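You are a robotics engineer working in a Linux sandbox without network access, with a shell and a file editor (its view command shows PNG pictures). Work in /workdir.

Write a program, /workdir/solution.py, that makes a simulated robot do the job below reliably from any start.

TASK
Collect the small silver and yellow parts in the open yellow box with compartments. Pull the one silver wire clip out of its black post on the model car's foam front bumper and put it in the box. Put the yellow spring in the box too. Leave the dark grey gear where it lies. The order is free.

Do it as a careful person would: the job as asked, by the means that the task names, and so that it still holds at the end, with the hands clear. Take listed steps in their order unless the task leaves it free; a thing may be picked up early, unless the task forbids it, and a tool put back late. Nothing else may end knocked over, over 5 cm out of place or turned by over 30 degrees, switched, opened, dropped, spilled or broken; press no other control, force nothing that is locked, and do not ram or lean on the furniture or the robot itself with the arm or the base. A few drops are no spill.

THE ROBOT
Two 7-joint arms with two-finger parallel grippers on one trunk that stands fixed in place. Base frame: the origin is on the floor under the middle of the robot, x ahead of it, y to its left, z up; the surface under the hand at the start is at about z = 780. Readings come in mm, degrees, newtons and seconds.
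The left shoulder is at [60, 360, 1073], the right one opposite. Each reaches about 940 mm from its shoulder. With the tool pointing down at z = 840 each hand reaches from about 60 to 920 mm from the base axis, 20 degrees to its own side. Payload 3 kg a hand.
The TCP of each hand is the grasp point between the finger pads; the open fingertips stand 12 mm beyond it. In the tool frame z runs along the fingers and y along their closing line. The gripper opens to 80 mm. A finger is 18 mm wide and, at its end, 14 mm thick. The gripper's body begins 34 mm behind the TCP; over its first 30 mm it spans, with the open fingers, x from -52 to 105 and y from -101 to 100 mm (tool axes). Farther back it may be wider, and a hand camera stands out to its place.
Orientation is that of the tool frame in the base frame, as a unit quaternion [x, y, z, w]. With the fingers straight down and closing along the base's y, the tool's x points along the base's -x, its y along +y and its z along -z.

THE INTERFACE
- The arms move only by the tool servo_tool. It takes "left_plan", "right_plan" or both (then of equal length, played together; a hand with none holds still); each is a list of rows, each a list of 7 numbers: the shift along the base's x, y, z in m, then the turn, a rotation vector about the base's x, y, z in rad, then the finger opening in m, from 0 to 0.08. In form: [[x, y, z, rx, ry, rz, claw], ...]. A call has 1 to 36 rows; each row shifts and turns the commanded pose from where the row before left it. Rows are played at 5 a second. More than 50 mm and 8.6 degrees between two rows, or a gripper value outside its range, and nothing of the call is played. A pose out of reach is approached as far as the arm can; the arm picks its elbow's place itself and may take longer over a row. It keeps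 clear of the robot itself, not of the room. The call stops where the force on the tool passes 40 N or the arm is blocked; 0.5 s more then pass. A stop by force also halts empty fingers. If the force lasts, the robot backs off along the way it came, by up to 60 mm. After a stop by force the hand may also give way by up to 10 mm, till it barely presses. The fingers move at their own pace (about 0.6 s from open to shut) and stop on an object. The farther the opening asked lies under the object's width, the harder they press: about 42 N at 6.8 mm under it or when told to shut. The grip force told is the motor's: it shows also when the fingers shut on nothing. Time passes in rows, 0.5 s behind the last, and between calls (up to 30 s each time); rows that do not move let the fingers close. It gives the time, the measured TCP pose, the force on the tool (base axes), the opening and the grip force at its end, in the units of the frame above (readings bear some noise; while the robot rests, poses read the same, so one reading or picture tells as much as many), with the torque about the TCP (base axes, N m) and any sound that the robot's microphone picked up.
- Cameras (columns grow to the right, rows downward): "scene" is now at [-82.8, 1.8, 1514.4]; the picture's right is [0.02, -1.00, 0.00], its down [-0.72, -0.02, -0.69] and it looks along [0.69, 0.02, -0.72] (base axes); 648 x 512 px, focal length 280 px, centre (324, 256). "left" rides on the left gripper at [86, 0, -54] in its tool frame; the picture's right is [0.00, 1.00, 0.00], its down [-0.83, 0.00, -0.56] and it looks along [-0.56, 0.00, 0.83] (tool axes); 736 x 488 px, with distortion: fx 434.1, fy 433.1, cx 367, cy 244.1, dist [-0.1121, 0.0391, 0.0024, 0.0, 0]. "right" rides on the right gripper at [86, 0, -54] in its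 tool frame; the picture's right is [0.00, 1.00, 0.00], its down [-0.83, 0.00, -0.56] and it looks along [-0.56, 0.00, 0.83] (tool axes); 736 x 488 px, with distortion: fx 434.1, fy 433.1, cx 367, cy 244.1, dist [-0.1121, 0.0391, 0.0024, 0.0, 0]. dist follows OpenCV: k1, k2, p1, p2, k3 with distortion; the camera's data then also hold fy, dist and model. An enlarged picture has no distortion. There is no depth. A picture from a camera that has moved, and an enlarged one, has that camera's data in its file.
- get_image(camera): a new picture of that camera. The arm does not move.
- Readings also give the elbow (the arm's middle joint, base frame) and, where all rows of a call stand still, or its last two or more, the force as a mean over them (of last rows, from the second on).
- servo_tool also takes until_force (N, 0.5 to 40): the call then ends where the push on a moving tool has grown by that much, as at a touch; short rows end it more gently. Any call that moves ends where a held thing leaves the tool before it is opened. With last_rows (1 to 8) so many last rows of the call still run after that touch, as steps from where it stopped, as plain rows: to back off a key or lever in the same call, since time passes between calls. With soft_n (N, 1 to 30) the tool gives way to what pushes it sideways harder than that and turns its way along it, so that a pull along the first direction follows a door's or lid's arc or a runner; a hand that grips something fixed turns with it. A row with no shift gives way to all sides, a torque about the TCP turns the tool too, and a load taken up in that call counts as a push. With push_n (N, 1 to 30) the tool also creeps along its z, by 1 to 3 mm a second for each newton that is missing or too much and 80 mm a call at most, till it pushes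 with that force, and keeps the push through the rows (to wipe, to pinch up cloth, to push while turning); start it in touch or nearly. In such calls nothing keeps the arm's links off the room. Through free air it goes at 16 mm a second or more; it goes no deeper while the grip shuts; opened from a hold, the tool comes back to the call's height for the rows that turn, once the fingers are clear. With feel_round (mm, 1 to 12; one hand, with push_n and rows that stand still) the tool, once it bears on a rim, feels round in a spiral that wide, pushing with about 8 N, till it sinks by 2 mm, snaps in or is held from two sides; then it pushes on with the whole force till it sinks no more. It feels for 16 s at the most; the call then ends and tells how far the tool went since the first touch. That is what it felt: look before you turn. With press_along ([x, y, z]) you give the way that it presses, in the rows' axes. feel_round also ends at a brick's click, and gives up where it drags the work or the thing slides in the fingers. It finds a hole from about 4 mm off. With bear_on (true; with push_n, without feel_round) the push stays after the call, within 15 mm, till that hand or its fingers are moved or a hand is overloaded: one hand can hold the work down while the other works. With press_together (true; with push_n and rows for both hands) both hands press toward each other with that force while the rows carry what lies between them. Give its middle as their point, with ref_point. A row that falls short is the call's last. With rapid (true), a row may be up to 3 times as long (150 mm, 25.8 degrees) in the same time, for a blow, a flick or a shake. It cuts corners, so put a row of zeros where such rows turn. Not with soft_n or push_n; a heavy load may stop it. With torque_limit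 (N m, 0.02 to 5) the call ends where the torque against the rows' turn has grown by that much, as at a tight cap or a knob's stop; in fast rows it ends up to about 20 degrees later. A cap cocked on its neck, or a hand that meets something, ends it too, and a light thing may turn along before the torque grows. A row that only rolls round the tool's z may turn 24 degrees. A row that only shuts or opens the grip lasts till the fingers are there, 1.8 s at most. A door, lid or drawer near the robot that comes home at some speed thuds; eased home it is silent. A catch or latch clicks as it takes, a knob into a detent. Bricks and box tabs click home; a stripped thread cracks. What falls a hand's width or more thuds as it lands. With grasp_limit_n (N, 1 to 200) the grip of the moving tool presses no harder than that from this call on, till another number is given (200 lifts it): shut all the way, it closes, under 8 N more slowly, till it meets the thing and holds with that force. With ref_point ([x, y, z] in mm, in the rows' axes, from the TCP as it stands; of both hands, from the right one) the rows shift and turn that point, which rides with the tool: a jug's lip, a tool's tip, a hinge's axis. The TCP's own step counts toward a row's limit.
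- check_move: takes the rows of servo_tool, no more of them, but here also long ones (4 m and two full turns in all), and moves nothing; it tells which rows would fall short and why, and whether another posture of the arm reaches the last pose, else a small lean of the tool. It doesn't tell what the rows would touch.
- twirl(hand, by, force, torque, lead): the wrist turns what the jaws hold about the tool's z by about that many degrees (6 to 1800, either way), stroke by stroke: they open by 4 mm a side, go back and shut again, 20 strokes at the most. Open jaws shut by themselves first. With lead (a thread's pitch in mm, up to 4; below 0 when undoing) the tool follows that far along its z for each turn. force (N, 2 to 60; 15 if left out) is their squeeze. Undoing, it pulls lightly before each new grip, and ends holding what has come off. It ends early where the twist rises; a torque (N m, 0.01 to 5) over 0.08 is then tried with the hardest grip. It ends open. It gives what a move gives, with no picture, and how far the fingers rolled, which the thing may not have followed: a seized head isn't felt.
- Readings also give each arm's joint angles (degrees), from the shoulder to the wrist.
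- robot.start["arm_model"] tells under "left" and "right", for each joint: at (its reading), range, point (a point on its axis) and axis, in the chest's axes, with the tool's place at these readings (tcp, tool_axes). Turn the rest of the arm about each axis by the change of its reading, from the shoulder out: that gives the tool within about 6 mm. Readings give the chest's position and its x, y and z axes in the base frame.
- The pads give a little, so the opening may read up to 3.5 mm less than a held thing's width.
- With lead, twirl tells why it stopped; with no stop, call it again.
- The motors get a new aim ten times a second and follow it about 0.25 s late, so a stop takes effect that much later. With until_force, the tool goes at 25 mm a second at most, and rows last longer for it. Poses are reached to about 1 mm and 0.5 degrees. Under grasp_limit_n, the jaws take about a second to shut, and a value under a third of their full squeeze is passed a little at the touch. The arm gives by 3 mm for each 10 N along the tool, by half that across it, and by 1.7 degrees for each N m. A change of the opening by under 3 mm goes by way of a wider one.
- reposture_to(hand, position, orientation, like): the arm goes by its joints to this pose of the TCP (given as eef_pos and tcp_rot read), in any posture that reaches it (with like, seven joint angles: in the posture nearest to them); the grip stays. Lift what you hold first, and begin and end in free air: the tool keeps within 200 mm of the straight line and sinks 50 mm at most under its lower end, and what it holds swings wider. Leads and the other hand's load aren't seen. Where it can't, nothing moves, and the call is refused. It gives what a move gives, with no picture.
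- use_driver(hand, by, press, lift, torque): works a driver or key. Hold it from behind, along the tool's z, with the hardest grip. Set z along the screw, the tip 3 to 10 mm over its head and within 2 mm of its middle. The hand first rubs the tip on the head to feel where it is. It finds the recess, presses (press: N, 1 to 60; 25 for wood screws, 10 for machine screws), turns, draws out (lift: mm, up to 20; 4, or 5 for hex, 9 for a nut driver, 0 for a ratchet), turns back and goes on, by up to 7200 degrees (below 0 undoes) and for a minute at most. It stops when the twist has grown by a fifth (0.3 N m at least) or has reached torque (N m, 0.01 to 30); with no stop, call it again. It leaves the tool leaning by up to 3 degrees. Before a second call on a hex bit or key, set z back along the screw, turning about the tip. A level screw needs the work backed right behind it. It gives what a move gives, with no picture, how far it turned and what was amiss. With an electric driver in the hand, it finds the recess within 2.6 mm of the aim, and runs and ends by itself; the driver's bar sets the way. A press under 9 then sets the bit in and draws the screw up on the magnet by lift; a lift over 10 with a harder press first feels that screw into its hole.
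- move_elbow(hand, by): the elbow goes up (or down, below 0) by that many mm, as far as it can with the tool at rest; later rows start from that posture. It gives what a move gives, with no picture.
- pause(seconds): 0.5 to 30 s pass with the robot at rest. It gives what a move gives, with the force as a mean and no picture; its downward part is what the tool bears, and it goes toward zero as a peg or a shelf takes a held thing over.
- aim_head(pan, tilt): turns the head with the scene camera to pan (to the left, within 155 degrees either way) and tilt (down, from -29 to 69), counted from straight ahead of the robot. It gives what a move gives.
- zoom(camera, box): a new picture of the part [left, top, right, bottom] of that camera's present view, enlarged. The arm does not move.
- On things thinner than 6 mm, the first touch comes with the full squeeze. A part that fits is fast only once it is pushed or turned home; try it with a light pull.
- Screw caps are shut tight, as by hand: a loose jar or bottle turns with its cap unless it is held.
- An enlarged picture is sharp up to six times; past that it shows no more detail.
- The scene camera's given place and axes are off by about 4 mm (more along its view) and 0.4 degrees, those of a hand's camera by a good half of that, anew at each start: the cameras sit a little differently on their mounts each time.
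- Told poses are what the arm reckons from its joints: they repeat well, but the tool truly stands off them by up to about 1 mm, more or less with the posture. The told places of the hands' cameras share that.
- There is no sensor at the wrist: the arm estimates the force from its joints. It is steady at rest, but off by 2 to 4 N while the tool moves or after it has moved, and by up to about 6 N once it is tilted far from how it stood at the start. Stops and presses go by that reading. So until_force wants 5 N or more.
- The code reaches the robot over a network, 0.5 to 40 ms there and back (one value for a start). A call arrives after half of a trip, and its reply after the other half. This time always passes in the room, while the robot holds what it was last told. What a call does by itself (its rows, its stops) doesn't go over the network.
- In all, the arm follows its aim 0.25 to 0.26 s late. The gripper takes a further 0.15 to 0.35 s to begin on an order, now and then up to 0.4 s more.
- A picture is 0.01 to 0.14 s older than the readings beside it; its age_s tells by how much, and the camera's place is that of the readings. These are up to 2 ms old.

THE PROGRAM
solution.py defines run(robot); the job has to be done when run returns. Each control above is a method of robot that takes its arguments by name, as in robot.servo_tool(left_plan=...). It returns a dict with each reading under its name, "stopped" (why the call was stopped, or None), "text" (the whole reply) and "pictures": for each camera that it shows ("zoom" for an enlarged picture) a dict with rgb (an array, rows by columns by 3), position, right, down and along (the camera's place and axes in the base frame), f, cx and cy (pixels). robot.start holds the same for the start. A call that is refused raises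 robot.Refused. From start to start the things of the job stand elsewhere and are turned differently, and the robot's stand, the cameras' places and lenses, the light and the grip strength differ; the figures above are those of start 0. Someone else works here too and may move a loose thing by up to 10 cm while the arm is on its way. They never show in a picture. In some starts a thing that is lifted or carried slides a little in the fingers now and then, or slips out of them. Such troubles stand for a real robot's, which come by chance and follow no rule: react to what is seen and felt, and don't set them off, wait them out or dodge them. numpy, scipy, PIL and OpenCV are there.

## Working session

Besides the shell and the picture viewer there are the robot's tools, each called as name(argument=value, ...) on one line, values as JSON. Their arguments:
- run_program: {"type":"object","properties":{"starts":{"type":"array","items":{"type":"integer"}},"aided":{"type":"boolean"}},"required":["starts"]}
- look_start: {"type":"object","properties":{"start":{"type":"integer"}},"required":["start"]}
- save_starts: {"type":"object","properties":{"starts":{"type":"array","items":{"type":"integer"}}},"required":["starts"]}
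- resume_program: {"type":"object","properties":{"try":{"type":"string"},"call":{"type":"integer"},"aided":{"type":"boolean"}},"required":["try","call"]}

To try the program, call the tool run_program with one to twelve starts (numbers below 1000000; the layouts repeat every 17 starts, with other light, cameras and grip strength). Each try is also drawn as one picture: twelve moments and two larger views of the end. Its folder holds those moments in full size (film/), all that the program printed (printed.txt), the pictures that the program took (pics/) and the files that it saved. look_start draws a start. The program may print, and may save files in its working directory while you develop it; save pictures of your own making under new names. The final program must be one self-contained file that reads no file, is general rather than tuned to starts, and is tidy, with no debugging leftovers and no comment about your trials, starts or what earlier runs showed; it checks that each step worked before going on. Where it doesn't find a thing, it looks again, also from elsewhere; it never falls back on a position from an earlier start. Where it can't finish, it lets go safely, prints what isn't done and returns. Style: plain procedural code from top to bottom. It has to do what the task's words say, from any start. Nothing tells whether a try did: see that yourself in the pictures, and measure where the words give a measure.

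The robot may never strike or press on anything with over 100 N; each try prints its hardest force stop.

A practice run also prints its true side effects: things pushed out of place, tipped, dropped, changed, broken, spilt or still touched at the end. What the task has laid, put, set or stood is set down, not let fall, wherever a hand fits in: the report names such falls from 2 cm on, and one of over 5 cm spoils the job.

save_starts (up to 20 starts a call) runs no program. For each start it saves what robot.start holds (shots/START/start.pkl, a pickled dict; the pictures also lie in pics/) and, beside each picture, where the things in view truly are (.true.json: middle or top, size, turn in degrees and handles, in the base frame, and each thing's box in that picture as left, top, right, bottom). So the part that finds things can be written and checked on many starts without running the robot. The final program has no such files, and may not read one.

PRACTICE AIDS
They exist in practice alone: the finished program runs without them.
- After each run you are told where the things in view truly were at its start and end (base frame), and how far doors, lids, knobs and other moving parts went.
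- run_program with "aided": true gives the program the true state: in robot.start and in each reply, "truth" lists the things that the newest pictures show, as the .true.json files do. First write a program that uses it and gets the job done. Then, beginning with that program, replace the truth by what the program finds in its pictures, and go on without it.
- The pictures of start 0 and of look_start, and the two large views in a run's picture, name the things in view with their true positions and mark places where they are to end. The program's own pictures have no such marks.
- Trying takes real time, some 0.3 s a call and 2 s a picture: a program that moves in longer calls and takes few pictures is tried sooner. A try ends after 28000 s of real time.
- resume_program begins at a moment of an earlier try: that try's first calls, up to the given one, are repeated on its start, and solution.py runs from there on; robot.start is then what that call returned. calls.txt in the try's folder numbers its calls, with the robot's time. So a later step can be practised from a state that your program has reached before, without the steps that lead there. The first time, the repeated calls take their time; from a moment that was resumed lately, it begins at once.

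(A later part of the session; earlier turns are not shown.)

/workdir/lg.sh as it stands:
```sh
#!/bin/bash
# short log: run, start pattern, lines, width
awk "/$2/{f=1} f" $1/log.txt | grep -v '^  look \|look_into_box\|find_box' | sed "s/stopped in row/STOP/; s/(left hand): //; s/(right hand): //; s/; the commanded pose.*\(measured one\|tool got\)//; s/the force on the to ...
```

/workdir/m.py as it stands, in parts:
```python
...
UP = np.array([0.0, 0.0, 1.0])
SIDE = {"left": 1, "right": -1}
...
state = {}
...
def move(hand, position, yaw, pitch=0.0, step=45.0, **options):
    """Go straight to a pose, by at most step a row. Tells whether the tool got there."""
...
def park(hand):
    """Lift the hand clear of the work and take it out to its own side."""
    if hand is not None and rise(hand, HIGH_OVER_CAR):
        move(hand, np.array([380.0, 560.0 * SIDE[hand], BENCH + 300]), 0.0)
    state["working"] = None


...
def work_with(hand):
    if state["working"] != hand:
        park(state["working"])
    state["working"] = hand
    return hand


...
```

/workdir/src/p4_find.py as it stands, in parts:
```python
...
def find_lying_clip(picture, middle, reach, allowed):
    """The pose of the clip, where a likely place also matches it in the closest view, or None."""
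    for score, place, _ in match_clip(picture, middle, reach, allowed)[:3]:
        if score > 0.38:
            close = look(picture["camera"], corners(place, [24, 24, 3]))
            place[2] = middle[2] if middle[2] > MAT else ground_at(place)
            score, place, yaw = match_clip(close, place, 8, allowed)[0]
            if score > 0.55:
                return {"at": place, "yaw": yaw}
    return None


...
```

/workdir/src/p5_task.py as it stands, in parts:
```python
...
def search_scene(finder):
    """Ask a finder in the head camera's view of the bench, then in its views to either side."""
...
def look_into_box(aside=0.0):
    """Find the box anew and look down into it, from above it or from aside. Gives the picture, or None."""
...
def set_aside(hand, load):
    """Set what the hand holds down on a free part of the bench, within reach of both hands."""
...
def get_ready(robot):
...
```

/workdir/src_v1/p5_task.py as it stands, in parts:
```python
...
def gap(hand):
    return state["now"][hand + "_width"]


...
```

```bash
cd /workdir && cat src/p5_task.py
```

```text
# ---------------------------------------------------------------- keeping clear

def off_rectangle(points, low, high):
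    return np.linalg.norm(np.maximum(np.maximum(low - points, points - high), 0), axis=-1)


def off_box(points):
    if state["box"] is None:
        return np.full(np.shape(points)[:-1], np.inf)
    return off_rectangle(in_box_axes(state["box"], points), -BOX_HALF, BOX_HALF)


def car_parts():
    """Points all over the car's convex parts: the bumper first, then the post, the near wheels and the chassis."""
    ring = turned(np.arange(0, 360, 5)[:, None]).apply([1, 0, 0])
    curve = turned(np.arange(0, 181, 1.5)[:, None]).apply([1, 0, 0])
    bumper = [[146, 78, z] + curve * [148, 62, 0] for z in (-20, -12, -5)]
    bumper += [np.array([[x, y, -20] for x in range(20, 280, 10) for y in range(65, 110, 10)])]
    post = [[90, 83, z] + 16 * ring[::6] for z in range(10, 80, 8)]
    sections = [(-8, 20), (-8, 40), (-8, 55)] + [(x, 63) for x in range(-4, 55, 8)]
    wheel = np.vstack([[x, 0, 0] + radius * ring[:, ::-1] for x, radius in sections])
    sides = along_line(np.array([[290, 62, 0], [60, 62, 0], [35, -70, 0], [35, -400, 0]]), 70)
    chassis = [sides + z * UP for z in range(-30, 130, 12)]
    parts = [np.vstack(bumper), np.vstack(post), wheel, wheel - [0, WHEELBASE, 0], np.vstack(chassis)]
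    return [state["car"]["hub"] + turned(state["car"]["yaw"]).apply(part) for part in parts]


def car_points():
    return np.empty((0, 3)) if state["car"] is None else np.vstack(car_parts())


def obstacles():
    """Points on the car and on the walls of the box, as far as these have been found."""
    parts = [car_points()]
    if state["box"] is not None:
        rim = along_line(BOX_HALF * [[1, 1], [1, -1], [-1, -1], [-1, 1], [1, 1]], 190)
        parts += [in_base(state["box"], rim, BOX_RIM - below) for below in (0, 12, 24)]
    return np.vstack(parts)


def ground_at(point):
    """The height of the bench at a point; the car stands on a thin mat."""
    if state["car"] is None:
        return BENCH
    x, y, _ = turned(-state["car"]["yaw"]).apply(np.r_[point[:2], 0] - state["car"]["hub"])
    return MAT if x > -90 and -600 < y < 310 else BENCH


def off_points(point, points):
    return np.linalg.norm(points[:, :2] - point[:2], axis=1).min(initial=np.inf)


def clearance(points, position, yaw, pitch, opening):
    """How near to any of the points a hand so placed comes, its fingers at any opening up to the given one."""
    local = tool(yaw, pitch).inv().apply(points[np.abs(points - position).max(1) < 260] - position)
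    local[:, 1] = np.abs(local[:, 1])
    boxes = np.vstack([HAND_BOXES, FINGER_BOXES + [[0, 0, 0], [0, opening / 2, 0]]])
    return min(off_rectangle(local, low, high).min(initial=np.inf) for low, high in boxes)


def way_is_clear(points, start, end, yaw, pitch, opening):
    stations = np.linspace(start, end, int(np.linalg.norm(end - start) / 12) + 2)
    return all(clearance(points, station, yaw, pitch, opening) > 2 for station in stations)


def patch_of(x_from, x_to, half_width):
    """Points that cover a rectangle in the tool's x and y."""
    xs = np.linspace(x_from, x_to, int((x_to - x_from) / 3) + 2)
    ys = np.linspace(-half_width, half_width, int(half_width / 1.5) + 2)
    return np.array([[x, y, 0.0] for x in xs for y in ys])


def travel(hand, position, yaw, pitch=0.0, step=45.0):
    """Up, across and down to a pose: low over the open bench, high where the car is in the way."""
    way = np.linspace([*tool_pose(hand)[0], *tool_angles(hand)], [*position, yaw, pitch], 20)
    way[:, 2] = np.maximum(way[:, 2], CARRY_HEIGHT)
    points = obstacles()
    low = state["car"] is not None and all(clearance(points, at[:3], at[3], at[4], 80) > 15 for at in way)
    lowest = CARRY_HEIGHT if low else HIGH_OVER_CAR
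    if not rise(hand, lowest, step):
        return False
    if position[2] < lowest - 3 and not move(hand, np.r_[position[:2], lowest], yaw, pitch, step):
        return False
    return move(hand, position, yaw, pitch, step)


def ways_by_room(position, length, points):
    """Level shifts of a given length, first those that lead farthest from the points and the bench's near edge."""
    def room(way):
        return sum(min(off_points(at, points), off_box(at), at[0] - 300) for at in position + np.outer([0.3, 1], way))

    return sorted(turned(np.arange(0, 360, 22.5)[:, None]).apply([length, 0, 0]), key=room, reverse=True)


# ---------------------------------------------------------------- looking about

def search_scene(finder):
    """Ask a finder in the head camera's view of the bench, then in its views to either side."""
    park(state["working"])
    for pan, middle in ((0, 0), (25, 400), (-25, -400)):
        if state["pan"] != pan:
            aim_head(pan)
        found = finder(look("scene", corners([530, middle, BENCH + 40], [290, 480, 40])))
        if found is not None:
            return found
    return None


def look_down(hand, target, half):
    """A picture of a place from as nearly above it as the arm can get."""
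    yaw = bearing(hand, target)
    for pitch, slant in ((-28, 2), (-15, 8), (0, 22), (10, 40)):
        position = view_position(hand, target, yaw, pitch, 300, slant)
        position[2] = max(position[2], HIGH_OVER_CAR)
        if in_reach(hand, (position, yaw, pitch)):
            break
    travel(hand, position, yaw, pitch)
    return look(hand, corners(target + 15 * UP, [half, half, 15]))


def look_into_box(aside=0.0):
    """Find the box anew and look down into it, from above it or from aside. Gives the picture, or None."""
    for attempt in range(4):
        box = state["box"] if attempt == 0 and state["box"] is not None else search_scene(find_box)
        if box is None:
            continue
        hand = state["holder"] or take_hand(box)
        target = in_base(box, [aside, aside], BOX_FLOOR)
        picture = look_down(work_with(hand), target, 105 + abs(aside))
        seen = find_box(picture)
        if seen is not None and np.linalg.norm(seen[:2] - box[:2]) < 25:
            state["box"], state["filled"] = seen, things_on_floor(picture, seen)
            return picture
    return None


def seen_in_box(shows):
    for aside in (0.0, 25.0):
        picture = look_into_box(aside)
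        if picture is not None and shows(picture):
            return True
    return False


def search_bench(finder, near, places=()):
    """Look over the bench with a hand's camera, place by place outward from a point. Gives a pose, or None."""
    steps = np.arange(-480, 481, 160)
    grid = [np.array([x, y, BENCH]) for x in np.unique(np.clip(near[0] + steps, 330, 820)) for y in near[1] + steps]
    car = car_points()
    places = [*places, *(place for place in grid if abs(place[1]) < 600 and not
                         (car[np.abs(car[:, 1] - place[1]) < 10, 0] < place[0] - 60).any())]
    for place in sorted(places, key=lambda place: np.linalg.norm(place[:2] - near[:2]))[:18]:
        pose = finder(look_down(take_hand(place), place, 110), place, 100)
        if pose is not None:
            return pose
    return None


# ---------------------------------------------------------------- setting a part down in the box

FLOOR_GRID = np.stack(np.meshgrid(np.arange(-80, 80.1, 0.5), np.arange(-64, 64.1, 0.5), indexing="ij"), -1)


def wall_room(points):
    """How far points in the box's axes are from its walls and dividers."""
    room = (BOX_HALF - 5.5 - np.abs(points)).min(-1)
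    for low, high in DIVIDERS:
        room = np.minimum(room, off_rectangle(points, low, high) - 1)
    return room


def floor_in_view(picture, box):
    """Which points of the box's floor no wall hides."""
    eye = in_box_axes(box, picture["position"])
    pixels = project(picture, in_base(box, FLOOR_GRID, BOX_FLOOR))
    seen = sample(np.ones(picture["rgb"].shape[:2]), pixels) > 0.99
    for height in np.arange(0, BOX_RIM - BOX_FLOOR + 0.6, 2.0):
        points = FLOOR_GRID + (eye - FLOOR_GRID) * height / (picture["position"][2] - BOX_FLOOR)
        seen &= wall_room(points) > 0.8
    return seen


def things_on_floor(picture, box):
    """Where the floor of the box shows anything but its own yellow."""
    pixels = project(picture, in_base(box, FLOOR_GRID, BOX_FLOOR + 2))
    seen = floor_in_view(picture, box)
    odd = np.zeros_like(seen)
    for image, step in ((yellowness(picture), 0.13), (log_brightness(picture, 0.8), 0.22)):
        floor = sample(image, pixels).astype(np.float32)
        floor[~seen] = ndimage.maximum_filter(np.where(seen, floor, -9), 17)[~seen]
        odd |= cv2.morphologyEx(floor, cv2.MORPH_BLACKHAT, disc(9)) > step
    things = np.zeros_like(seen)
    for patch in patches(odd & seen & (wall_room(FLOOR_GRID) > 3)):
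        things[patch[:, 1], patch[:, 0]] = len(patch) >= 16
    return things


def plan_spot(hand, load):
    """The lowest release for which load and fingers have room in the box, as (position, yaw), or None."""
    box = state["box"]
    car = car_points()
    walls = wall_room(FLOOR_GRID)
    things = 0.5 * ndimage.distance_transform_edt(~state["filled"])
    spots = FLOOR_GRID[::3, ::3][walls[::3, ::3] > 8]
    half = load["release"] / 2 + 14
    overhang = np.maximum(box[0] - 30 - in_base(box, spots, 0)[:, 0], 0)    # the box may jut out over the edge

    def room(field, points, turn):
        cells = (spots[:, None] + tool(turn).apply(points)[:, :2] - FLOOR_GRID[0, 0]) / 0.5
        return ndimage.map_coordinates(field, [cells[..., 0], cells[..., 1]], order=1, cval=-9).min(1)

    for fall, margin in ((0, 3), (7, 2.5), (13, 2), (25, 1)):
        tips = load["tips"] + fall
        depth = BOX_RIM - BOX_FLOOR - tips
        options = []
        for turn in (0, 90, 180, 270):
            clear, free = room(walls, load["outline"], turn), room(things, load["outline"], turn)
            if depth > -2:
                clear = np.minimum(clear, room(walls, patch_of(-10, 10, half + 0.75 * max(depth - 18, 0)), turn))
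            if tips < 8:
                free = np.minimum(free, room(things, patch_of(-9, 9, half), turn))
            merit = np.minimum(clear, 8) + np.minimum(free, 8) / 2 - overhang / 10
            merit[(clear < margin) | ((free < margin) & (fall == 0))] = -np.inf
            position = in_base(box, spots[merit.argmax()], BOX_FLOOR + tips + FINGERTIP)
            yaw = reachable_yaw(hand, position, box[2] + turn)
            twist = abs(yaw - bearing(hand, position) + 30 * SIDE[hand])
            if np.isfinite(merit.max()) and twist < 125 and clearance(car, position, yaw, 0, 80) > 10:
                options.append((merit.max() - twist / 60, position, yaw))
        for _, position, yaw in sorted(options, key=lambda option: -option[0]):
            if in_reach(hand, (np.r_[position[:2], CARRY_HEIGHT], yaw, 0), (position, yaw, 0)):
                return position, yaw
    return None


def let_go(hand, opening):
    set_fingers(hand, opening)
    rise(hand, CARRY_HEIGHT, 15)


def set_aside(hand, load):
    """Set what the hand holds down on a free part of the bench, within reach of both hands."""
    middle = np.array([440.0, 0.0, BENCH])
    points = np.vstack([obstacles(), dark_things(look_down(hand, middle, 160), middle)])
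    place = middle + ways_by_room(middle, 70 if off_box(middle) > 30 else 150, points)[0]
    yaw = bearing(hand, place)
    if travel(hand, place + (load["tips"] + FINGERTIP + 35) * UP, yaw):
        move(hand, place + (load["tips"] + FINGERTIP) * UP, yaw, step=4, until_force=6)
    let_go(hand, load["release"])


def lower_into_box(hand, part, load):
    """Carry the load to a free place in the box and open the fingers there. Tells whether it did."""
    plan = plan_spot(hand, load)
    if plan is None or not travel(hand, np.r_[plan[0][:2], CARRY_HEIGHT], plan[1], step=35):
        return False
    (position, yaw), box = plan, state["box"]
    seen = find_box(look(hand, corners([*box[:2], BOX_RIM], [110, 110, 15])), box)
    if seen is None or np.abs(seen - box).max() > 5 or not holds(hand, part):
        return False
    position = in_base((box + seen) / 2, in_box_axes(box, position), position[2])
    if move(hand, position + 36 * UP, yaw, step=20):
        move(hand, position, yaw, step=4, until_force=6)
    if holds(hand, part) and tool_pose(hand)[0][2] < position[2] + 12:
        let_go(hand, load["release"])
        return True
    rise(hand, CARRY_HEIGHT, 15)
    return False


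def put_in_box(hand, part, load):
    """Leaves the hand empty: the part is in the box, has slipped out, or is set aside for another go."""
    state["holder"] = hand
    for attempt in range(4):
        state["last_seen"] = tool_pose(hand)[0]
        if not holds(hand, part) or (attempt > 0 and look_into_box() is None) or lower_into_box(hand, part, load):
            break
    if holds(hand, part):
        set_aside(hand, load)
    state["holder"] = None


# ---------------------------------------------------------------- picking a part up from the bench

def possible_grasps(hand, part, pose):
    """The ways to get a part between the pads, the best first. Only a square one is fit to carry it by."""
    length, width = part["size"]
    standing = pose["yaw"] is None
    axis = bearing(hand, pose["at"]) if standing else pose["yaw"]
    tips = 31 if standing else part["tips"]
    pitches = (0, 22, -42) if tips == 0 else (0, 18)
    grasps = []
    for turn, pitch, ahead, aside, spare in product(range(0, 360, 15), pitches, (0, 4, -4, 8, -8, 12, -12),
                                                    (0, 14, -14, 26, -26), (14, 8)):
        cos, sin = (1, 0) if standing else np.abs([np.cos(np.radians(turn)), np.sin(np.radians(turn))])
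        extent, span = (width, width) if standing else (length * cos + width * sin, length * sin + width * cos)
        opening = span + spare + 2 * abs(aside)
        if opening > 80 or abs(ahead) > extent / 2 - (2 if pitch else -2):
            continue
        yaw = reachable_yaw(hand, pose["at"], axis + turn)
        square = sin < 0.01 and pitch == aside == 0 and abs(ahead) <= 8
        cost = abs(yaw - bearing(hand, pose["at"])) + 10 * abs(ahead) + 8 * abs(aside) + 5 * abs(pitch) - 5 * spare
        cost += 400 * (not square) + 100 * min(sin, cos) + 300 * ((turn, pitch) in state["tried"])
        grasps.append((cost, turn, yaw, pitch, ahead, aside, opening, square))
    middle = pose["at"] + turned(axis).apply([part["grip_at"], 0, 0]) + tips * UP
    for _, turn, yaw, pitch, ahead, aside, opening, square in sorted(grasps):
        lowest = tool(yaw, pitch).apply([8 * np.sign(pitch), 0, FINGERTIP])
        yield {"position": middle + turned(yaw).apply([ahead, aside, 0]) - lowest, "yaw": yaw, "pitch": pitch,
               "opening": opening, "square": square, "kind": (turn, pitch), "tips": tips}


def plan_grasp(hand, part, pose, others):
    """The best grasp for which the hand has room, with its ways in and out, or None."""
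    points = np.vstack([obstacles(), others])
    points = points[np.abs(points - pose["at"]).max(1) < 330]
    ways = ways_by_room(pose["at"], 80, points)[:7]
    refusals = 0
    for grasp in possible_grasps(hand, part, pose):
        position, posture = grasp["position"], (grasp["yaw"], grasp["pitch"], grasp["opening"])
        if clearance(points, position, *posture) <= 2:
            continue
        way_out = next((way for way in ways if way_is_clear(points, position, position + way, *posture)), None)
        if way_out is None and not grasp["square"]:
            continue
        slide_in = not grasp["square"] and grasp["tips"] == 0
        for lead in [np.zeros(3)] + ([way_out + 9 * UP] if slide_in else []):
            foot, top = position + lead, np.r_[(position + lead)[:2], HIGH_OVER_CAR]
            if not way_is_clear(points, foot, top, *posture) or not way_is_clear(points, foot, position, *posture):
                continue
            if in_reach(hand, *[(at, *posture[:2]) for at in (top, foot, position)]):
                return {**grasp, "lead": lead, "way_out": way_out}
            refusals += 1
            if refusals > 60:
                return None
    return None


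def come_over(hand, part, pose, finder):
    """Bring the open fingers over a part, looking again at each stage. Gives its pose and the grasp, or None."""
    others = dark_things(look_down(hand, pose["at"], 110), pose["at"])
    grasp = plan_grasp(hand, part, pose, others)
    for height in (150, 80, 80, 80):
        if grasp is None or not grasp["square"]:
            return grasp and (pose, grasp)
        before = grasp
        set_fingers(hand, grasp["opening"] + 6)
        if not travel(hand, np.r_[grasp["position"][:2], pose["at"][2] + height], grasp["yaw"]):
            return None
        picture = look(hand, corners(pose["at"] + 20 * UP, [height * 0.6, height * 0.6, 25]))
        pose = finder(picture, pose["at"], height * 0.4)
        grasp = pose and plan_grasp(hand, part, pose, others)
        if (height < 100 and grasp and np.linalg.norm(grasp["position"] - before["position"]) < 6
                and abs(grasp["yaw"] - before["yaw"]) < 20):
            return pose, grasp
    return None


def close_on(hand, part, grasp):
    """Feel the way down to a grasp and shut the fingers there, unless they meet something on the way."""
    position, lead, angles = grasp["position"], grasp["lead"], (grasp["yaw"], grasp["pitch"])
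    set_fingers(hand, grasp["opening"])
    above = position + lead + max(50 - grasp["tips"], 20) * UP
    near = np.linalg.norm((tool_pose(hand)[0] - above)[:2]) < 15 and grasp["square"]
    if not (move(hand, above, *angles, step=15) if near else travel(hand, above, *angles)):
        return
    if lead.any() and not all(move(hand, at, *angles, 4, until_force=6) for at in (position + lead, position + 9 * UP)):
        return
    move(hand, position - 4 * UP * (grasp["tips"] == 0), *angles, 4, until_force=5)
    if tool_pose(hand)[0][2] < position[2] + 5:
        set_fingers(hand, 0, grasp_limit_n=part["squeeze"])


def pick_up(hand, part, pose, finder):
    """Lift a part, or else move it to where there is room for that. Gives the hand's load, or None."""
    state["last_seen"] = pose["at"]
    found = come_over(hand, part, pose, finder)
    if found is None:
        return None
    pose, grasp = found
    state["tried"].append(grasp["kind"])
    close_on(hand, part, grasp)
    if grasp["square"] and holds(hand, part):
        state["tried"].clear()
        rise(hand, max(CARRY_HEIGHT, pose["at"][2] + 30), 20)
        length, width = part["size"]
        middle = tool(grasp["yaw"]).inv().apply(pose["at"] - grasp["position"])[0]
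        extent = width if pose["yaw"] is None else length
        return {"outline": patch_of(middle - extent / 2, middle + extent / 2, width / 2),
                "tips": max(grasp["tips"], 2), "release": width + (12 if pose["yaw"] is None else 6)}
    pinched = state["opening"][hand] == 0 and gap(hand) > 0.5
    if grasp["way_out"] is not None and (pinched or grasp["lead"].any()):
        end = grasp["position"] + grasp["way_out"]
        for at in (tool_pose(hand)[0] + 4 * UP, end + 4 * UP, end + (ground_at(end) - pose["at"][2] + 2) * UP):
            move(hand, at, grasp["yaw"], grasp["pitch"], 5, until_force=7)
        state["last_seen"] = (state["last_seen"] + end) / 2
    let_go(hand, min(max(gap(hand) + 10, 20), 80))
    return None


# ---------------------------------------------------------------- the clip

def locate_clip(hand):
    """Find the clip on its post from several sides. Gives the middle of its loop, or None."""
    car = state["car"]
    yaw, axes = car["yaw"], turned(car["yaw"])
    view = view_position(hand, car["hub"] + axes.apply([0, 30, 0]), yaw, CLIP_PITCH, 280, 50)
    if not travel(hand, view, yaw, CLIP_PITCH):
        return None
    hub = fit_wheel(look(hand, corners(car["hub"], [30, 90, 80])), car["hub"], yaw, 40)
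    if hub is None:
        return None
    car["hub"] = hub
    guess = hub + axes.apply(LOOP_FROM_HUB - [6, 0, 0])
    grasp = guess - tool(yaw, CLIP_PITCH).apply(CLIP_GRIP)
    set_fingers(hand, 24)
    pictures = []
    for offset in ([-15, -60, 75], [-15, 60, 75], [-6, 0, 36]):
        if not move(hand, grasp + axes.apply(offset), yaw, CLIP_PITCH) and state["now"]["stopped"]:
            return None
        pictures.append(look(hand, corners(guess, [18, 12, 10])))
    return fit_loop(pictures, guess, yaw, (13, 7, 5))


def pull_clip(hand, loop):
    """Pinch the loop from both sides and draw the clip out along its leg. Tells whether it came out."""
    yaw = state["car"]["yaw"]
    axes, grip = turned(yaw), tool(yaw, CLIP_PITCH)
    grasp = loop - grip.apply(CLIP_GRIP)
    back = grip.apply([0, 0, -32])
    going = move(hand, grasp + back, yaw, CLIP_PITCH) and move(hand, grasp, yaw, CLIP_PITCH, 5, until_force=8)
    if going:
        set_fingers(hand, 0, grasp_limit_n=CLIP["squeeze"])
    at_rest = push(hand)
    for _ in range(4):
        if going and gap(hand) < 6.5:   # the loop has rolled flat between the pads
            set_fingers(hand, 0, grasp_limit_n=40)
        going = going and holds(hand, CLIP) and shift(hand, axes.apply([-8.5, 0, 0]), 3)
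        going = going and np.linalg.norm(push(hand) - at_rest) < 6
    if going and holds(hand, CLIP):
        for by, step in (([-55, 105, 5], 20), ([-110, 0, -45], 30)):
            going = going and shift(hand, axes.apply(by), step)
        return True
    set_fingers(hand, 20)
    shift(hand, 2 * back, 10)
    return False


def clip_from_post():
    """Take the clip off the car. Gives the left hand's load, or None."""
    hand = work_with("left")
    for attempt in range(4):
        if attempt > 0:
            state["car"] = search_scene(find_car) or state["car"]
        loop = locate_clip(work_with(hand))
        if loop is not None and pull_clip(hand, loop):
            return {"outline": patch_of(-31, 0, 6), "tips": 2, "release": 15}
        if loop is None and attempt > 0:
            break
    return None


def collect_clip():
    if state["car"] is None:
        return False
    state["last_seen"], state["tried"], misses = state["car"]["hub"] + [0, 100, 0], [], 0
    hand, load = "left", clip_from_post()
    for _ in range(12):
        if load is not None:
            put_in_box(hand, CLIP, load)
            if seen_in_box(clip_in_box):
                return True
        bumper = np.r_[(state["car"]["hub"] + turned(state["car"]["yaw"]).apply([50, 90, 0]))[:2], BUMPER_TOP]
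        pose = search_bench(clip_on_bench, state["last_seen"], [bumper])
        if pose is not None:
            hand = take_hand(pose["at"], state["box"])
            load = pick_up(hand, CLIP, pose, clip_on_bench)
        elif seen_in_box(clip_in_box):
            return True
        elif misses == 1:
            break
        else:
            hand, load, misses = "left", clip_from_post(), 1
    return False


# ---------------------------------------------------------------- the spring

def spring_from_head(picture):
    box, state["box"] = state["box"], find_box(picture)
    if state["box"] is None:
        state["box"] = box
    found = None
    for _, pose in springs_outside_box(picture)[:5]:
        if found is None:
            found = spring_on_bench(look("scene", corners([*pose[:2], BENCH + 20], 40)), pose, 25)
    if np.linalg.norm(state["box"][:2] - box[:2]) < 25:
        state["box"] = box
    return found


def collect_spring():
    near, searches, state["tried"] = state["box"], 0, []
    for _ in range(10):
        pose = search_scene(spring_from_head)
        if pose is None:
            if seen_in_box(spring_in_box):
                return True
            searches += 1
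            pose = search_bench(spring_on_bench, near) if searches < 3 else None
        if pose is not None:
            hand = take_hand(pose["at"], state["box"])
            load = pick_up(hand, SPRING, pose, spring_on_bench)
            if load is not None:
                put_in_box(hand, SPRING, load)
            near = state["last_seen"]
        elif searches >= 3:
            break
    return False


# ---------------------------------------------------------------- the job

def get_ready(robot):
    state.update(robot=robot, now=robot.start, mount={}, mount_error={}, yaw={}, opening={},
                 car=None, box=None, pan=None, working=None, holder=None)
    for hand in SIDE:
        state["yaw"][hand], state["opening"][hand] = 0.0, 80.0
        calibrated = calibrate(hand, robot.start["pictures"][hand])
        park(hand)
        if not calibrated:
            calibrate(hand, robot.get_image(camera=hand)["pictures"][hand])


def run(robot):
    get_ready(robot)
    state["car"] = search_scene(find_car)
    if look_into_box() is None:
        print("no box")
    print("clip", collect_clip())
    print("spring", collect_spring())
    park(state["working"])
```

```bash
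cd /workdir && cat e_rec.py shim.py lk.py && ls runs runs/019* | head -60 && grep -h 'CASE\|RES' runs/019*/log.txt runs/019*/*/log.txt 2>/dev/null | cut -c1-250
```

```text
KINDS = ['car', 'box', 'car', 'gear', 'car', 'brush', 'bumper', 'car']
def true_of(name):
    return np.array(_T[name][0])
def lay(hand, part, kind, rng):
    hub = state["car"]["hub"]; car = car_points()
    for _ in range(400):
        if kind == 'car':
            at = hub + [rng.uniform(-70, 90), rng.uniform(-20, 190), 0]
            d = off_points(at, car)
            if not 16 < d < 45 or (at[0] > hub[0] and at[1] < hub[1] + 110): continue
        elif kind == 'box':
            at = np.r_[state["box"][:2] + rng.uniform(-120, 120, 2), 0]
            if not part['size'][1]/2+8 < off_box(at) < part['size'][1]/2+16 or at[0] < hub[0] - 350: continue
        elif kind == 'gear':
            at = hub + [-240, -314, 0] + turned(rng.uniform(0, 360)).apply([38+part['size'][1]/2, 0, 0])
        elif kind == 'brush':
            at = hub + [rng.uniform(-60, 60), 235, 0]
        elif kind == 'bumper':
            at = hub + [rng.uniform(25, 50), rng.uniform(88, 98), 0]
        at[2] = BUMPER_TOP if kind == 'bumper' else ground_at(at)
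        h = hand
        g = plan_grasp(h, part, {"at": at, "yaw": rng.uniform(0, 360)}, np.empty((0, 3)))
        if g is None or g['opening'] > part['size'][0] + 22: continue
        up = (14 if g['pitch'] else 4) * UP
        a = g['yaw'], g['pitch']
        travel(h, g['position'] + g['lead'] + 50 * UP, *a)
        move(h, g['position'] + g['lead'] + up, *a, 6, until_force=6)
        if g['lead'].any(): move(h, g['position'] + up, *a, 6, until_force=6)
        set_fingers(h, part['size'][1] + 12)
        state["last_seen"] = tool_pose(h)[0]
        if g['lead'].any(): move(h, g['position'] + g['lead'] + up, *a, 6, until_force=6)
        rise(h, 920, 15)
        return
def run(robot):
    get_ready(robot); state["car"] = search_scene(find_car); look_into_box()
    rng = np.random.default_rng(int(abs(state["box"][0]) * 1000))
    state["tried"] = []; hand = "left"; load = clip_from_post(); hub = state["car"]["hub"]
    bumper = np.r_[(hub + [50, 90, 0])[:2], BUMPER_TOP]
    first = rng.integers(len(KINDS))
    for k in range(6):
        kind = KINDS[(first + k) % len(KINDS)]
        state["last_seen"] = tool_pose(hand)[0]
        if holds(hand, CLIP): lay(hand, CLIP, kind, rng)
        else: kind = 'slipped'
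        _p('CASE', kind, true_of('body clip') - hub * [1, 1, 0], _T['body clip'][1:3], 'offbox', off_box(true_of('body clip')))
        for n in range(6):
            pose = search_bench(clip_on_bench, state["last_seen"], [bumper])
            _p('RES found', pose and pose['at'] - true_of('body clip'))
            if pose is None: return
            hand = take_hand(pose["at"], state["box"]); load = pick_up(hand, CLIP, pose, clip_on_bench)
            _p('RES pick', hand, state['tried'], load is not None, gap(hand), true_of('body clip') - hub * [1, 1, 0])
            if load is not None: break
        else: return
    put_in_box(hand, CLIP, load); _p('RES in box', seen_in_box(clip_in_box), true_of('body clip'))


# ---- practice-only logging
import pickle as _pk, time as _time
np.set_printoptions(precision=1, suppress=True, linewidth=200)
_LOG = open('log.txt', 'w'); _N = [0]; _T = {}
def _p(*a): print(' '.join(map(str,a)).replace('array','').replace('np.float64','').replace('np.True_','True').replace('np.False_','False'), file=_LOG, flush=True)
class _Spy:
    def __init__(s, r): s.r = r; s.start = r.start; s.Refused = r.Refused; s.note(r.start)
    def note(s, out):
        for t in out.get('truth', []) or []:
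            if t['name'] in ('body clip', 'shock spring', 'parts tray', 'model race car', 'front left body pad', 'pinion gear'):
                v = (t['centre'], t.get('yaw'), t.get('tilt'), t.get('foot_top_z'))
                _T[t['name']] = v
    def __getattr__(s, n):
        def f(**k):
            old = dict(_T)
            out = getattr(s.r, n)(**k); _N[0] += 1; s.note(out)
            if n == 'servo_tool':
                h = 'left' if 'left_plan' in k else 'right'
                _p(f"#{_N[0]} t{out['clock']} {h[0]} n{len(k[h+'_plan'])}", out[h+'_eef_pos'], 'F', out[h+'_wrist_force'], 'w', out[h+'_width'], out[h+'_grasp_force'], 'q7', out[h+'_joint angles'][6], out['stopped'] or '', [l for l in out['text'].split('\n') if 'sound' in l or 'heard' in l or 'short' in l] or '', {a: b for a, b in _T.items() if old.get(a) != b} or '')
            if n == 'check_move' and 'short' in out['text']: _p('  check', out['text'][:150])
            return out
        return f
def _wrap(name, show=True):
    fn = globals()[name]
    def w(*a, **k):
        t = _time.time(); r = fn(*a, **k)
        _p(' ', name, '->', 'pic' if isinstance(r, dict) and 'rgb' in r else [(round(float(a),2),b[:2],c) for a,b,c in r[:3]] if name=='match_clip' else r, f'{_time.time()-t:.1f}s'); return r
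    globals()[name] = w
for _n in ('find_car', 'fit_wheel', 'fit_loop', 'find_box', 'spring_on_bench', 'clip_on_bench', 'match_clip', 'clip_in_box', 'spring_in_box', 'plan_grasp', 'plan_spot', 'lower_into_box', 'pull_clip', 'look_into_box') + tuple(globals().get('_MORE', ())):
    if _n in globals(): _wrap(_n)
_look = look
def look(name, points):
    p = _look(name, points); _p('  look', name, _N[0])
    q = dict(p); q['rgb'] = cv2.imencode('.png', p['rgb'][..., ::-1])[1]; q['box'] = state.get('box'); q['T'] = dict(_T); q['name'] = name; q['car'] = state.get('car')
    q['tool'] = None if name == 'scene' else (tool_pose(name)[0], tool_pose(name)[1].as_quat(), gap(name))
    _pk.dump(q, open(f'look{_N[0]:03d}.pkl', 'wb')); return p
_run = run
def run(robot):
    _run(_Spy(robot)); _p('END', _T)
import sys,dev
L=dev.looks(sys.argv[1]); ks=[int(a) for a in sys.argv[4:]] or list(L)
dev.sheet([L[k]['rgb'] for k in ks],int(sys.argv[2]),'v/a.png',int(sys.argv[3]),[f"{k} {L[k]['name']}" for k in ks])
runs:
002_start0
003_start1
004_start1
005_start1
006_start0
007_start1
007_start4
007_start9
008_start0
008_start2
008_start3
009_start1
009_start10
009_start4
009_start5
009_start6
009_start7
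009_start8
009_start9
010_start4
011_start0
012_start11
012_start12
012_start13
012_start14
013_start11
014_start14
015_start0
015_start1
015_start13
015_start15
015_start16
016_start0
017_start0
018_start0
018_start1
018_start15
019_start0
019_start2
019_start3

runs/019_start0:
calls.txt
film
film.png
log.txt
look005.pkl
look006.pkl
look010.pkl
look013.pkl
look017.pkl
look020.pkl
look023.pkl
look041.pkl
look045.pkl
look050.pkl
look054.pkl
look056.pkl
look060.pkl
CASE gear [-184.8 -112.2  781. ] (105.0, 81) offbox 19.453265107880597
RES found [ 1.4  0.6 -1. ]
RES pick right [] False 29.1 [-184.8 -112.2  781. ]
RES found [ 1.4  1.  -1. ]
RES pick right [] False 29.1 [-184.8 -112.2  781. ]
RES found [ 1.4  1.  -1. ]
RES pick right [] False 23.0 [-184.8 -112.2  781. ]
RES found [ 1.  1. -1.]
RES pick right [] False 29.1 [-184.8 -112.2  781. ]
RES found [ 1.4  1.  -1. ]
RES pick right [] False 23.0 [-184.8 -112.2  781. ]
RES found [ 1.4  1.  -1. ]
RES pick right [] False 29.1 [-184.8 -112.2  781. ]
CASE box [-290.8  301.8  781. ] (-37.0, 81) offbox 33.53554695484628
RES found [ 0.1 -1.3 -1. ]
RES pick left [] True 2.0 [-287.8  302.8  867. ]
CASE car [-13.8 113.8 787. ] (53.0, 112) offbox 185.5395068360824
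RES found [-0.8 -0.3 -4. ]
RES pick left [(0, 22)] False 20.1 [-12.8 112.8 787. ]
RES found [-1.4 -0.6 -4. ]
RES pick left [(0, 22), (15, 22)] False 20.1 [-12.8 111.8 787. ]
RES found [-0.7 -0.8 -4. ]
RES pick left [(0, 22), (15, 22), (345, 22)] False 20.1 [-11.8 111.8 787. ]
RES found [-0.9 -0.8 -4. ]
RES pick left [(0, 22), (15, 22), (345, 22), (30, 22)] False 20.1 [ -7.8 119.8 787. ]
RES found [-0.4 -0.9 -4. ]
RES pick left [(0, 22), (15, 22), (345, 22), (30, 22), (315, 22)] False 20.1 [-25.8 121.8 787. ]
RES found [ 0.6  0.1 -4. ]
RES pick left [(0, 22), (15, 22), (345, 22), (30, 22), (315, 22), (90, 22)] False 20.1 [-36.8 143.8 787. ]
CASE bumper [ 29.8  86.5 884. ] (-141.0, 81) offbox 354.611021020693
RES found [-1.3  0.7 -2. ]
RES pick left [(0, 0)] False 19.9 [ 41.8  89.5 884. ]
RES found [-0.9  1.3 -2. ]
RES pick left [(0, 0), (285, 22)] False 19.9 [ 43.8  86.5 884. ]
RES found [-0.1  1.1 -2. ]
RES pick left [(0, 0), (285, 22), (315, 22)] False 20.3 [ 54.8  80.5 884. ]
RES found [-0.3  1.5 -2. ]
RES pick left [(0, 0), (285, 22), (315, 22), (180, -42)] False 19.9 [ 69.8  89.5 884. ]
RES found [-1.7  0.5 -2. ]
RES pick left [(0, 0), (285, 22), (315, 22), (180, -42)] False 19.9 [ 69.8  89.5 884. ]
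RES found [-0.9  0.9 -2. ]
RES pick left [(0, 0), (285, 22), (315, 22), (180, -42)] False 19.9 [ 69.8  89.5 884. ]
```

```bash
cd /workdir && ./lg.sh runs/019_start2 'CASE box' 75 250; grep -n 'force' runs/019_start2/calls.txt | head -20 | cut -c1-250
```

```text
CASE box [-290.8 301.8 781. ] (-37.0, 81) offbox 33.5
#40 t58.8 l n13 [441.1, 340.5, 990.7] F [2.9, -2.2, 1.0] w 20.9 0.1 q7 -0.4 
 match_clip -> [(0.74, ([408.3, 353.7]), (54.0)), (0.2, ([475.9, 250.5]), (240.0)), (0.11, ([445.9, 279.7]), (30.0))] 1.2s
 match_clip -> [(0.83, ([409.1, 353.7]), (54.0))] 0.1s
 clip_on_bench -> {at: ([409.1, 353.7, 780. ]), yaw: (54.0)} 3.9s
RES found [ 0.1 -1.3 -1. ]
#46 t62.9 l n1 [450.2, 352.9, 990.9] F [2.6, -3.5, 0.7] w 20.9 0.1 q7 -0.1 
 plan_grasp -> {position: ([407.3, 351.3, 792. ]), yaw: (53.9), pitch: 0, opening: (23.0), square: True, kind: (0, 0), tips: 0, lead: ([0., 0., 0.]), way_out: ([56.6, 56.6, 0. ])} 0.4s
#50 t66.0 l n5 [450.0, 352.7, 990.8] F [2.5, -3.8, 1.5] w 28.9 0.1 q7 -0.1 
#51 t69.3 l n13 [408.3, 351.7, 930.3] F [-0.2, 0.5, 1.5] w 28.9 0.1 q7 52.1 
 match_clip -> [(0.64, ([408.3, 354.9]), (54.0)), (0.23, ([436.7, 294.1]), (234.0)), (0.09, ([356.7, 294.5]), (240.0))] 0.5s
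 match_clip -> [(0.66, ([407.9, 354.9]), (54.0))] 0.1s
 clip_on_bench -> {at: ([407.9, 354.9, 780. ]), yaw: (54.0)} 3.7s
 plan_grasp -> {position: ([406.1, 352.5, 792. ]), yaw: (54.0), pitch: 0, opening: (23.0), square: True, kind: (0, 0), tips: 0, lead: ([0., 0., 0.]), way_out: ([56.6, 56.6, 0. ])} 0.5s
#57 t73.5 l n5 [408.2, 351.7, 930.3] F [-0.6, -0.1, 0.7] w 28.9 0.0 q7 52.1 
#58 t74.5 l n2 [405.3, 352.8, 875.4] F [0.5, -1.3, 1.5] w 28.9 0.1 q7 52.4 
#59 t75.2 l n1 [406.1, 351.7, 859.9] F [1.3, -0.4, 1.2] w 28.9 0.2 q7 54.2 
 match_clip -> [(0.61, ([408.7, 355.3]), (54.0))] 0.4s
 match_clip -> [(0.64, ([408.7, 355.3]), (54.0))] 0.1s
 clip_on_bench -> {at: ([408.7, 355.3, 780. ]), yaw: (54.0)} 3.4s
 plan_grasp -> {position: ([406.9, 352.9, 792. ]), yaw: (54.0), pitch: 0, opening: (23.0), square: True, kind: (0, 0), tips: 0, lead: ([0., 0., 0.]), way_out: ([56.6, 56.6, 0. ])} 0.4s
#65 t80.1 l n5 [406.4, 351.9, 859.5] F [1.7, -0.8, 1.3] w 23.0 0.1 q7 54.2 
#66 t81.0 l n2 [406.5, 352.9, 841.9] F [1.3, -0.8, 1.9] w 23.0 0.0 q7 54.6 
#67 t84.4 l n14 [406.9, 352.8, 792.7] F [2.7, -4.6, 0.9] w 23.0 0.2 q7 60.9 STOP 14 the force on the tool passed its limit at 40 N (the readings are from after the stop) 
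#68 t87.1 l n5 [406.9, 352.8, 792.6] F [2.4, -4.4, 0.4] w 2.0 9.3 q7 60.9 {body clip: ([412.0, 356.0, 785.0], 63.0, 83, [777.0, 792.0])}
#69 t89.0 l n7 [406.8, 353.0, 874.9] F [-0.3, -2.3, -0.1] w 2.0 9.0 q7 53.4 {body clip: ([412.0, 356.0, 867.0], 63.0, 83, [859.0, 875.0])}
RES pick left [] True 2.0 [-287.8 302.8 867. ]
 plan_grasp -> {position: ([674.4, 170.2, 797.1]), yaw: (-21.6), pitch: 22, opening: (45.3), square: False, kind: (120, 22), tips: 0, lead: ([0., 0., 0.]), way_out: ([-56.6, 56.6, 0. ])} 0.7s
#71 t93.0 l n16 [674.6, 170.2, 874.8] F [1.2, -0.3, 0.4] w 2.0 9.2 q7 15.6 {body clip: ([681.0, 166.0, 869.0], 152.0, 104, [860.0, 879.0])}
#72 t93.7 l n1 [674.5, 169.7, 848.4] F [0.6, -1.0, -0.2] w 2.0 8.6 q7 19.4 {body clip: ([681.0, 165.0, 843.0], 152.0, 104, [834.0, 852.0])}
#73 t95.7 l n7 [674.9, 170.6, 810.6] F [3.3, -0.8, 0.3] w 2.0 9.1 q7 22.6 {body clip: ([681.0, 166.0, 805.0], 154.0, 104, [796.0, 814.0])}
#74 t97.8 l n5 [674.8, 171.1, 810.4] F [1.5, -0.8, 1.2] w 21.1 0.2 q7 22.0 {body clip: ([686.0, 167.0, 787.0], 53.0, 112, [778.0, 796.0])}
#75 t100.5 l n11 [674.4, 171.1, 919.9] F [1.1, 0.0, -2.2] w 21.1 0.0 q7 12.7 
CASE car [-13.8 113.8 787. ] (53.0, 112) offbox 185.5
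#77 t101.7 l n3 [674.6, 171.1, 990.5] F [0.3, 0.2, 0.9] w 21.1 0.1 q7 5.4 
#78 t104.4 l n11 [713.2, 159.1, 990.4] F [2.7, -1.1, -0.6] w 21.1 0.1 q7 5.9 
 match_clip -> [(0.84, ([684.8, 166.3]), (324.0)), (0.18, ([738. , 202.7]), (252.0)), (0.17, ([727.6, 92.3]), (306.0))] 1.3s
 match_clip -> [(0.87, ([685.2, 166.7]), (324.0))] 0.1s
 clip_on_bench -> {at: ([685.2, 166.7, 783. ]), yaw: (324.0)} 4.5s
RES found [-0.8 -0.3 -4. ]
 check left hand would fall short: row 1 (row 1: the arm is stretched; short by 10.0 mm and 0.0 degrees; no clear posture reaches the last pose from here; it
#85 t109.1 l n3 [711.7, 158.8, 1005.1] F [1.3, -1.8, 3.0] w 21.1 0.0 q7 9.1 
 plan_grasp -> {position: ([678.7, 171.4, 797.1]), yaw: (-36.0), pitch: 22, opening: (23.0), square: False, kind: (0, 22), tips: 0, lead: ([-56.6, 56.6, 9. ]), way_out: ([-56.6, 56.6, 0. ])} 0.5s
#89 t111.9 l n5 [711.7, 158.5, 1004.4] F [1.3, -0.7, 1.8] w 23.0 0.0 q7 9.2 
#90 t114.2 l n9 [622.3, 227.7, 876.0] F [1.6, -1.6, -1.8] w 23.0 0.1 q7 -12.1 
#91 t115.0 l n1 [622.5, 227.4, 856.0] F [0.2, -0.3, -1.2] w 23.0 0.0 q7 -10.3 
#92 t118.1 l n13 [622.3, 227.7, 806.0] F [0.1, -1.4, 0.9] w 23.0 0.1 q7 -8.5 
#93 t122.6 l n20 [678.8, 172.7, 806.5] F [0.4, -0.4, -0.3] w 23.0 0.1 q7 -5.8 
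#94 t124.1 l n4 [677.9, 170.7, 797.8] F [0.2, -0.6, -0.9] w 23.0 0.0 q7 -5.4 STOP 4 touch 
#95 t126.6 l n5 [678.4, 171.4, 799.1] F [0.5, -0.2, 3.3] w 0.0 17.0 q7 -5.7 {body clip: ([686.0, 166.0, 787.0], 54.0, 115, [777.0, 797.0])}
#96 t127.3 l n1 [678.3, 171.2, 801.1] F [-1.3, 1.0, -0.6] w 0.0 15.9 q7 -5.5 {body clip: ([687.0, 166.0, 787.0], 55.0, 112, [778.0, 796.0])}
#97 t131.1 l n16 [622.6, 228.7, 801.8] F [-0.5, -2.8, -0.7] w 0.0 16.5 q7 -8.7 
#98 t131.8 l n1 [621.9, 227.9, 799.2] F [0.2, -2.7, -1.0] w 0.0 16.4 q7 -8.6 
#99 t133.5 l n5 [622.0, 227.9, 799.2] F [0.3, -2.5, -1.3] w 20.1 0.1 q7 -8.6 
#100 t135.6 l n8 [621.8, 228.3, 874.3] F [-0.4, 0.0, 0.9] w 20.1 0.1 q7 -12.4 
RES pick left [(0, 22)] False 20.1 [-12.8 112.8 787. ]
#102 t138.4 l n11 [692.3, 186.7, 991.9] F [0.9, -1.0, 0.1] w 20.1 0.1 q7 8.2 
 match_clip -> [(0.84, ([686. , 164.6]), (324.0)), (0.18, ([739.6, 199. ]), (72.0)), (0.15, ([720.8, 97.8]), (72.0))] 1.4s
 match_clip -> [(0.87, ([685.6, 165.4]), (324.0))] 0.1s
 clip_on_bench -> {at: ([685.6, 165.4, 783. ]), yaw: (324.0)} 4.8s
RES found [-1.4 -0.6 -4. ]
 check left hand would fall short: row 1 (row 1: the arm is stretched; short by 12.0 mm and 0.0 degrees; no clear posture reaches the last pose from here; it
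#109 t143.1 l n3 [713.1, 156.6, 1005.5] F [1.9, -2.9, -2.4] w 20.1 0.0 q7 8.9 
 plan_grasp -> {position: ([674.7, 170.4, 797.1]), yaw: (-21.0), pitch: 22, opening: (30.7), square: False, kind: (15, 22), tips: 0, lead: ([-56.6, 56.6, 9. ]), way_out: ([-56.6, 56.6, 0. ])} 0.8s
#113 t146.4 l n5 [712.8, 156.8, 1005.2] F [0.1, -3.0, -1.9] w 30.9 0.1 q7 8.9 
#114 t148.5 l n8 [617.9, 226.9, 875.3] F [2.0, 0.5, 0.8] w 30.9 0.1 q7 13.2 
#115 t149.2 l n1 [617.4, 226.8, 855.3] F [-0.1, -0.4, 0.4] w 30.9 0.0 q7 15.5 
#116 t152.3 l n13 [619.7, 227.0, 806.4] F [1.0, 0.0, -1.0] w 30.9 0.0 q7 18.4 
#117 t156.9 l n20 [675.3, 170.3, 806.5] F [0.9, 0.2, 0.4] w 30.9 0.2 q7 19.4 
#118 t158.4 l n4 [675.6, 170.8, 797.9] F [-0.2, 1.2, 1.4] w 30.9 0.0 q7 19.7 STOP 4 touch 
#119 t161.7 l n5 [675.4, 170.9, 798.2] F [0.8, 0.7, 0.9] w 0.0 3.9 q7 19.6 {body clip: ([687.0, 165.0, 787.0], 59.0, 112, [778.0, 796.0])}
#120 t162.4 l n1 [675.2, 170.9, 801.6] F [0.7, -1.2, 0.3] w 0.0 4.6 q7 19.5 
#121 t166.1 l n16 [617.5, 227.3, 801.5] F [2.5, -0.9, 1.0] w 0.0 4.1 q7 18.9 
#122 t166.9 l n1 [618.5, 226.3, 799.4] F [1.3, -1.7, 0.3] w 0.0 4.3 q7 18.5 
#123 t168.6 l n5 [618.6, 226.4, 799.3] F [1.4, -2.2, 0.2] w 20.1 0.1 q7 18.5 
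```

```bash
cd /workdir && cat dev.py; cat t8.py; cat t11.py; ls runs/019_start0 | tr '\n' ' '
```

```text
import pickle,cv2,numpy as np,glob,json
def data(): return {int(f.split('start')[1].split('/')[0]):pickle.load(open(f,'rb')) for f in sorted(glob.glob('runs/*/data.pkl'))}
def sheet(ims,cols,out,w=490,labels=None):
    h=int(w*488/736); L=[]
    for i,im in enumerate(ims):
        if im.ndim==2: im=np.dstack([im]*3)
        k=min(w/im.shape[1],h/im.shape[0]); im=cv2.resize(np.ascontiguousarray(im),(int(im.shape[1]*k),int(im.shape[0]*k)),interpolation=cv2.INTER_AREA)
        c=np.zeros((h+1,w+1,3),np.uint8); c[:im.shape[0],:im.shape[1]]=im
        if labels: cv2.putText(c,str(labels[i]),(3,14),0,0.5,(255,0,255),1)
        L.append(c)
    while len(L)%cols: L.append(L[0]*0)
    cv2.imwrite(out,np.vstack([np.hstack(L[i:i+cols]) for i in range(0,len(L),cols)])[...,::-1])
def load(f):
    f=f[:-4] if f.endswith('.png') else f
    d=json.load(open(f+'.json'))
    for k in ('position','right','down','along'): d[k]=np.array(d[k])
    d['rgb']=cv2.imread(f+'.png')[...,::-1].copy(); return d
def looks(run):
    out={}
    for f in sorted(glob.glob(run+'/look*.pkl')):
        q=pickle.load(open(f,'rb')); q['rgb']=cv2.imdecode(q['rgb'],1)[...,::-1].copy(); out[int(f[-7:-4])]=q
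    pics=sorted(glob.glob(run+'/pics/*_zoom.png'))
    if len(pics)==len(out):
        for q,f in zip(out.values(),pics): q['rgb']=cv2.imread(f)[...,::-1].copy()
    return out
import dev,glob,m
from m import *
np.set_printoptions(precision=1,suppress=True)
for r in sorted(glob.glob('runs/00[89]_*')):
    L=dev.looks(r); s=r[5:]
    for k,p in L.items():
        T=p['T']; b=np.r_[T['parts tray'][0][:2],T['parts tray'][1]]
        if p['name']!='scene' and p['position'][2]>1040 and p['along'][2]<-0.85 and np.linalg.norm(on_level(p,[368,244],783)[:2]-b[:2])<40:
            state['box']=find_box(p); c=T['body clip'][0]; sp=T['shock spring'][0]
            s+=f" |{k} e{np.linalg.norm(state['box'][:2]-b[:2]):.1f} c{int(clip_in_box(p))}{int(c[2]<800)} s{int(spring_in_box(p))}{int(sp[2]==806)}"
    print(s)
import dev,m,glob
from m import *
src=open('m.py').read()
a=src.index('def find_lying_clip'); b=src.index('def clip_on_bench')
exec(src[a:b].replace('len(places), 0.5, None','len(places), -1, None').replace('    return found','    return best,found').replace('find_lying_clip','scored'),m.__dict__)
L=dev.looks('runs/015_start1')
for k in (36,40,49,53,147,151):
    p=L[k]; state['box']=find_box(p)
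    sc,f=m.scored(p,np.r_[state['box'][:2],BOX_FLOOR],95,lambda q: off_box(q)==0)
    print(k,sc,f,project(p,[*f[:2],785]))
px=project(p,[*f[:2],785]).astype(int)
places,im=from_above(p,np.r_[f[:2],BOX_FLOOR],40,2.5); ln=short_wires(im,2.5).max(0)
dev.sheet([im.astype(np.uint8),(ln*255).astype(np.uint8)],2,'v/a.png',600)
calls.txt film film.png log.txt look005.pkl look006.pkl look010.pkl look013.pkl look017.pkl look020.pkl look023.pkl look041.pkl look045.pkl look050.pkl look054.pkl look056.pkl look060.pkl look065.pkl look067.pkl look069.pkl look071.pkl look075.pkl look077.pkl look081.pkl look086.pkl look088.pkl look092.pkl look094.pkl look098.pkl look103.pkl look105.pkl look111.pkl look113.pkl look118.pkl look120.pkl look124.pkl look129.pkl look131.pkl look135.pkl look137.pkl look141.pkl look146.pkl look148.pkl look154.pkl look156.pkl look161.pkl look163.pkl look167.pkl look172.pkl look174.pkl pics printed.txt solution.py 
```

```bash
cd /workdir && python3 - <<'EOF'
import re
p='src/p5_task.py'; s=open(p).read()
a=s.index('def run(robot):')
s=s[:a]+'''def withdraw():
    """Set down what a hand still holds and take the hands clear of the work."""
    for hand in SIDE:
        if state["opening"][hand] == 0 and gap(hand) > 0.5:
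            set_aside(work_with(hand), {"tips": 2, "release": min(gap(hand) + 10, 80)})
    park(state["working"])


def run(robot):
    to_do = {"wire clip": collect_clip, "yellow spring": collect_spring}
    try:
        get_ready(robot)
        state["car"] = search_scene(find_car)
        if look_into_box() is None:
            print("The parts box was not found.")
        else:
            to_do = {name: collect for name, collect in to_do.items() if not collect()}
    except robot.Refused as refusal:
        print("The robot refused a call:", refusal)
    withdraw()
    for name in to_do:
        print(f"Not done: the {name} was not seen in the box.")
'''
s=s.replace('''    move(hand, position - 4 * UP * (grasp["tips"] == 0), *angles, 4, until_force=5)
''','''    if move(hand, position + 4 * UP, *angles, 4, until_force=5):
        move(hand, position - 4 * UP * (grasp["tips"] == 0), *angles, 1, until_force=5)
''')
open(p,'w').write(s)
p='src/p4_find.py'; s=open(p).read()
s=s.replace('''            if score > 0.55:
''','''            if score > (0.42 if np.linalg.norm((place - middle)[:2]) < 6 else 0.55):
''')
open(p,'w').write(s)
EOF
./build.sh
```

```text
(no output)
```

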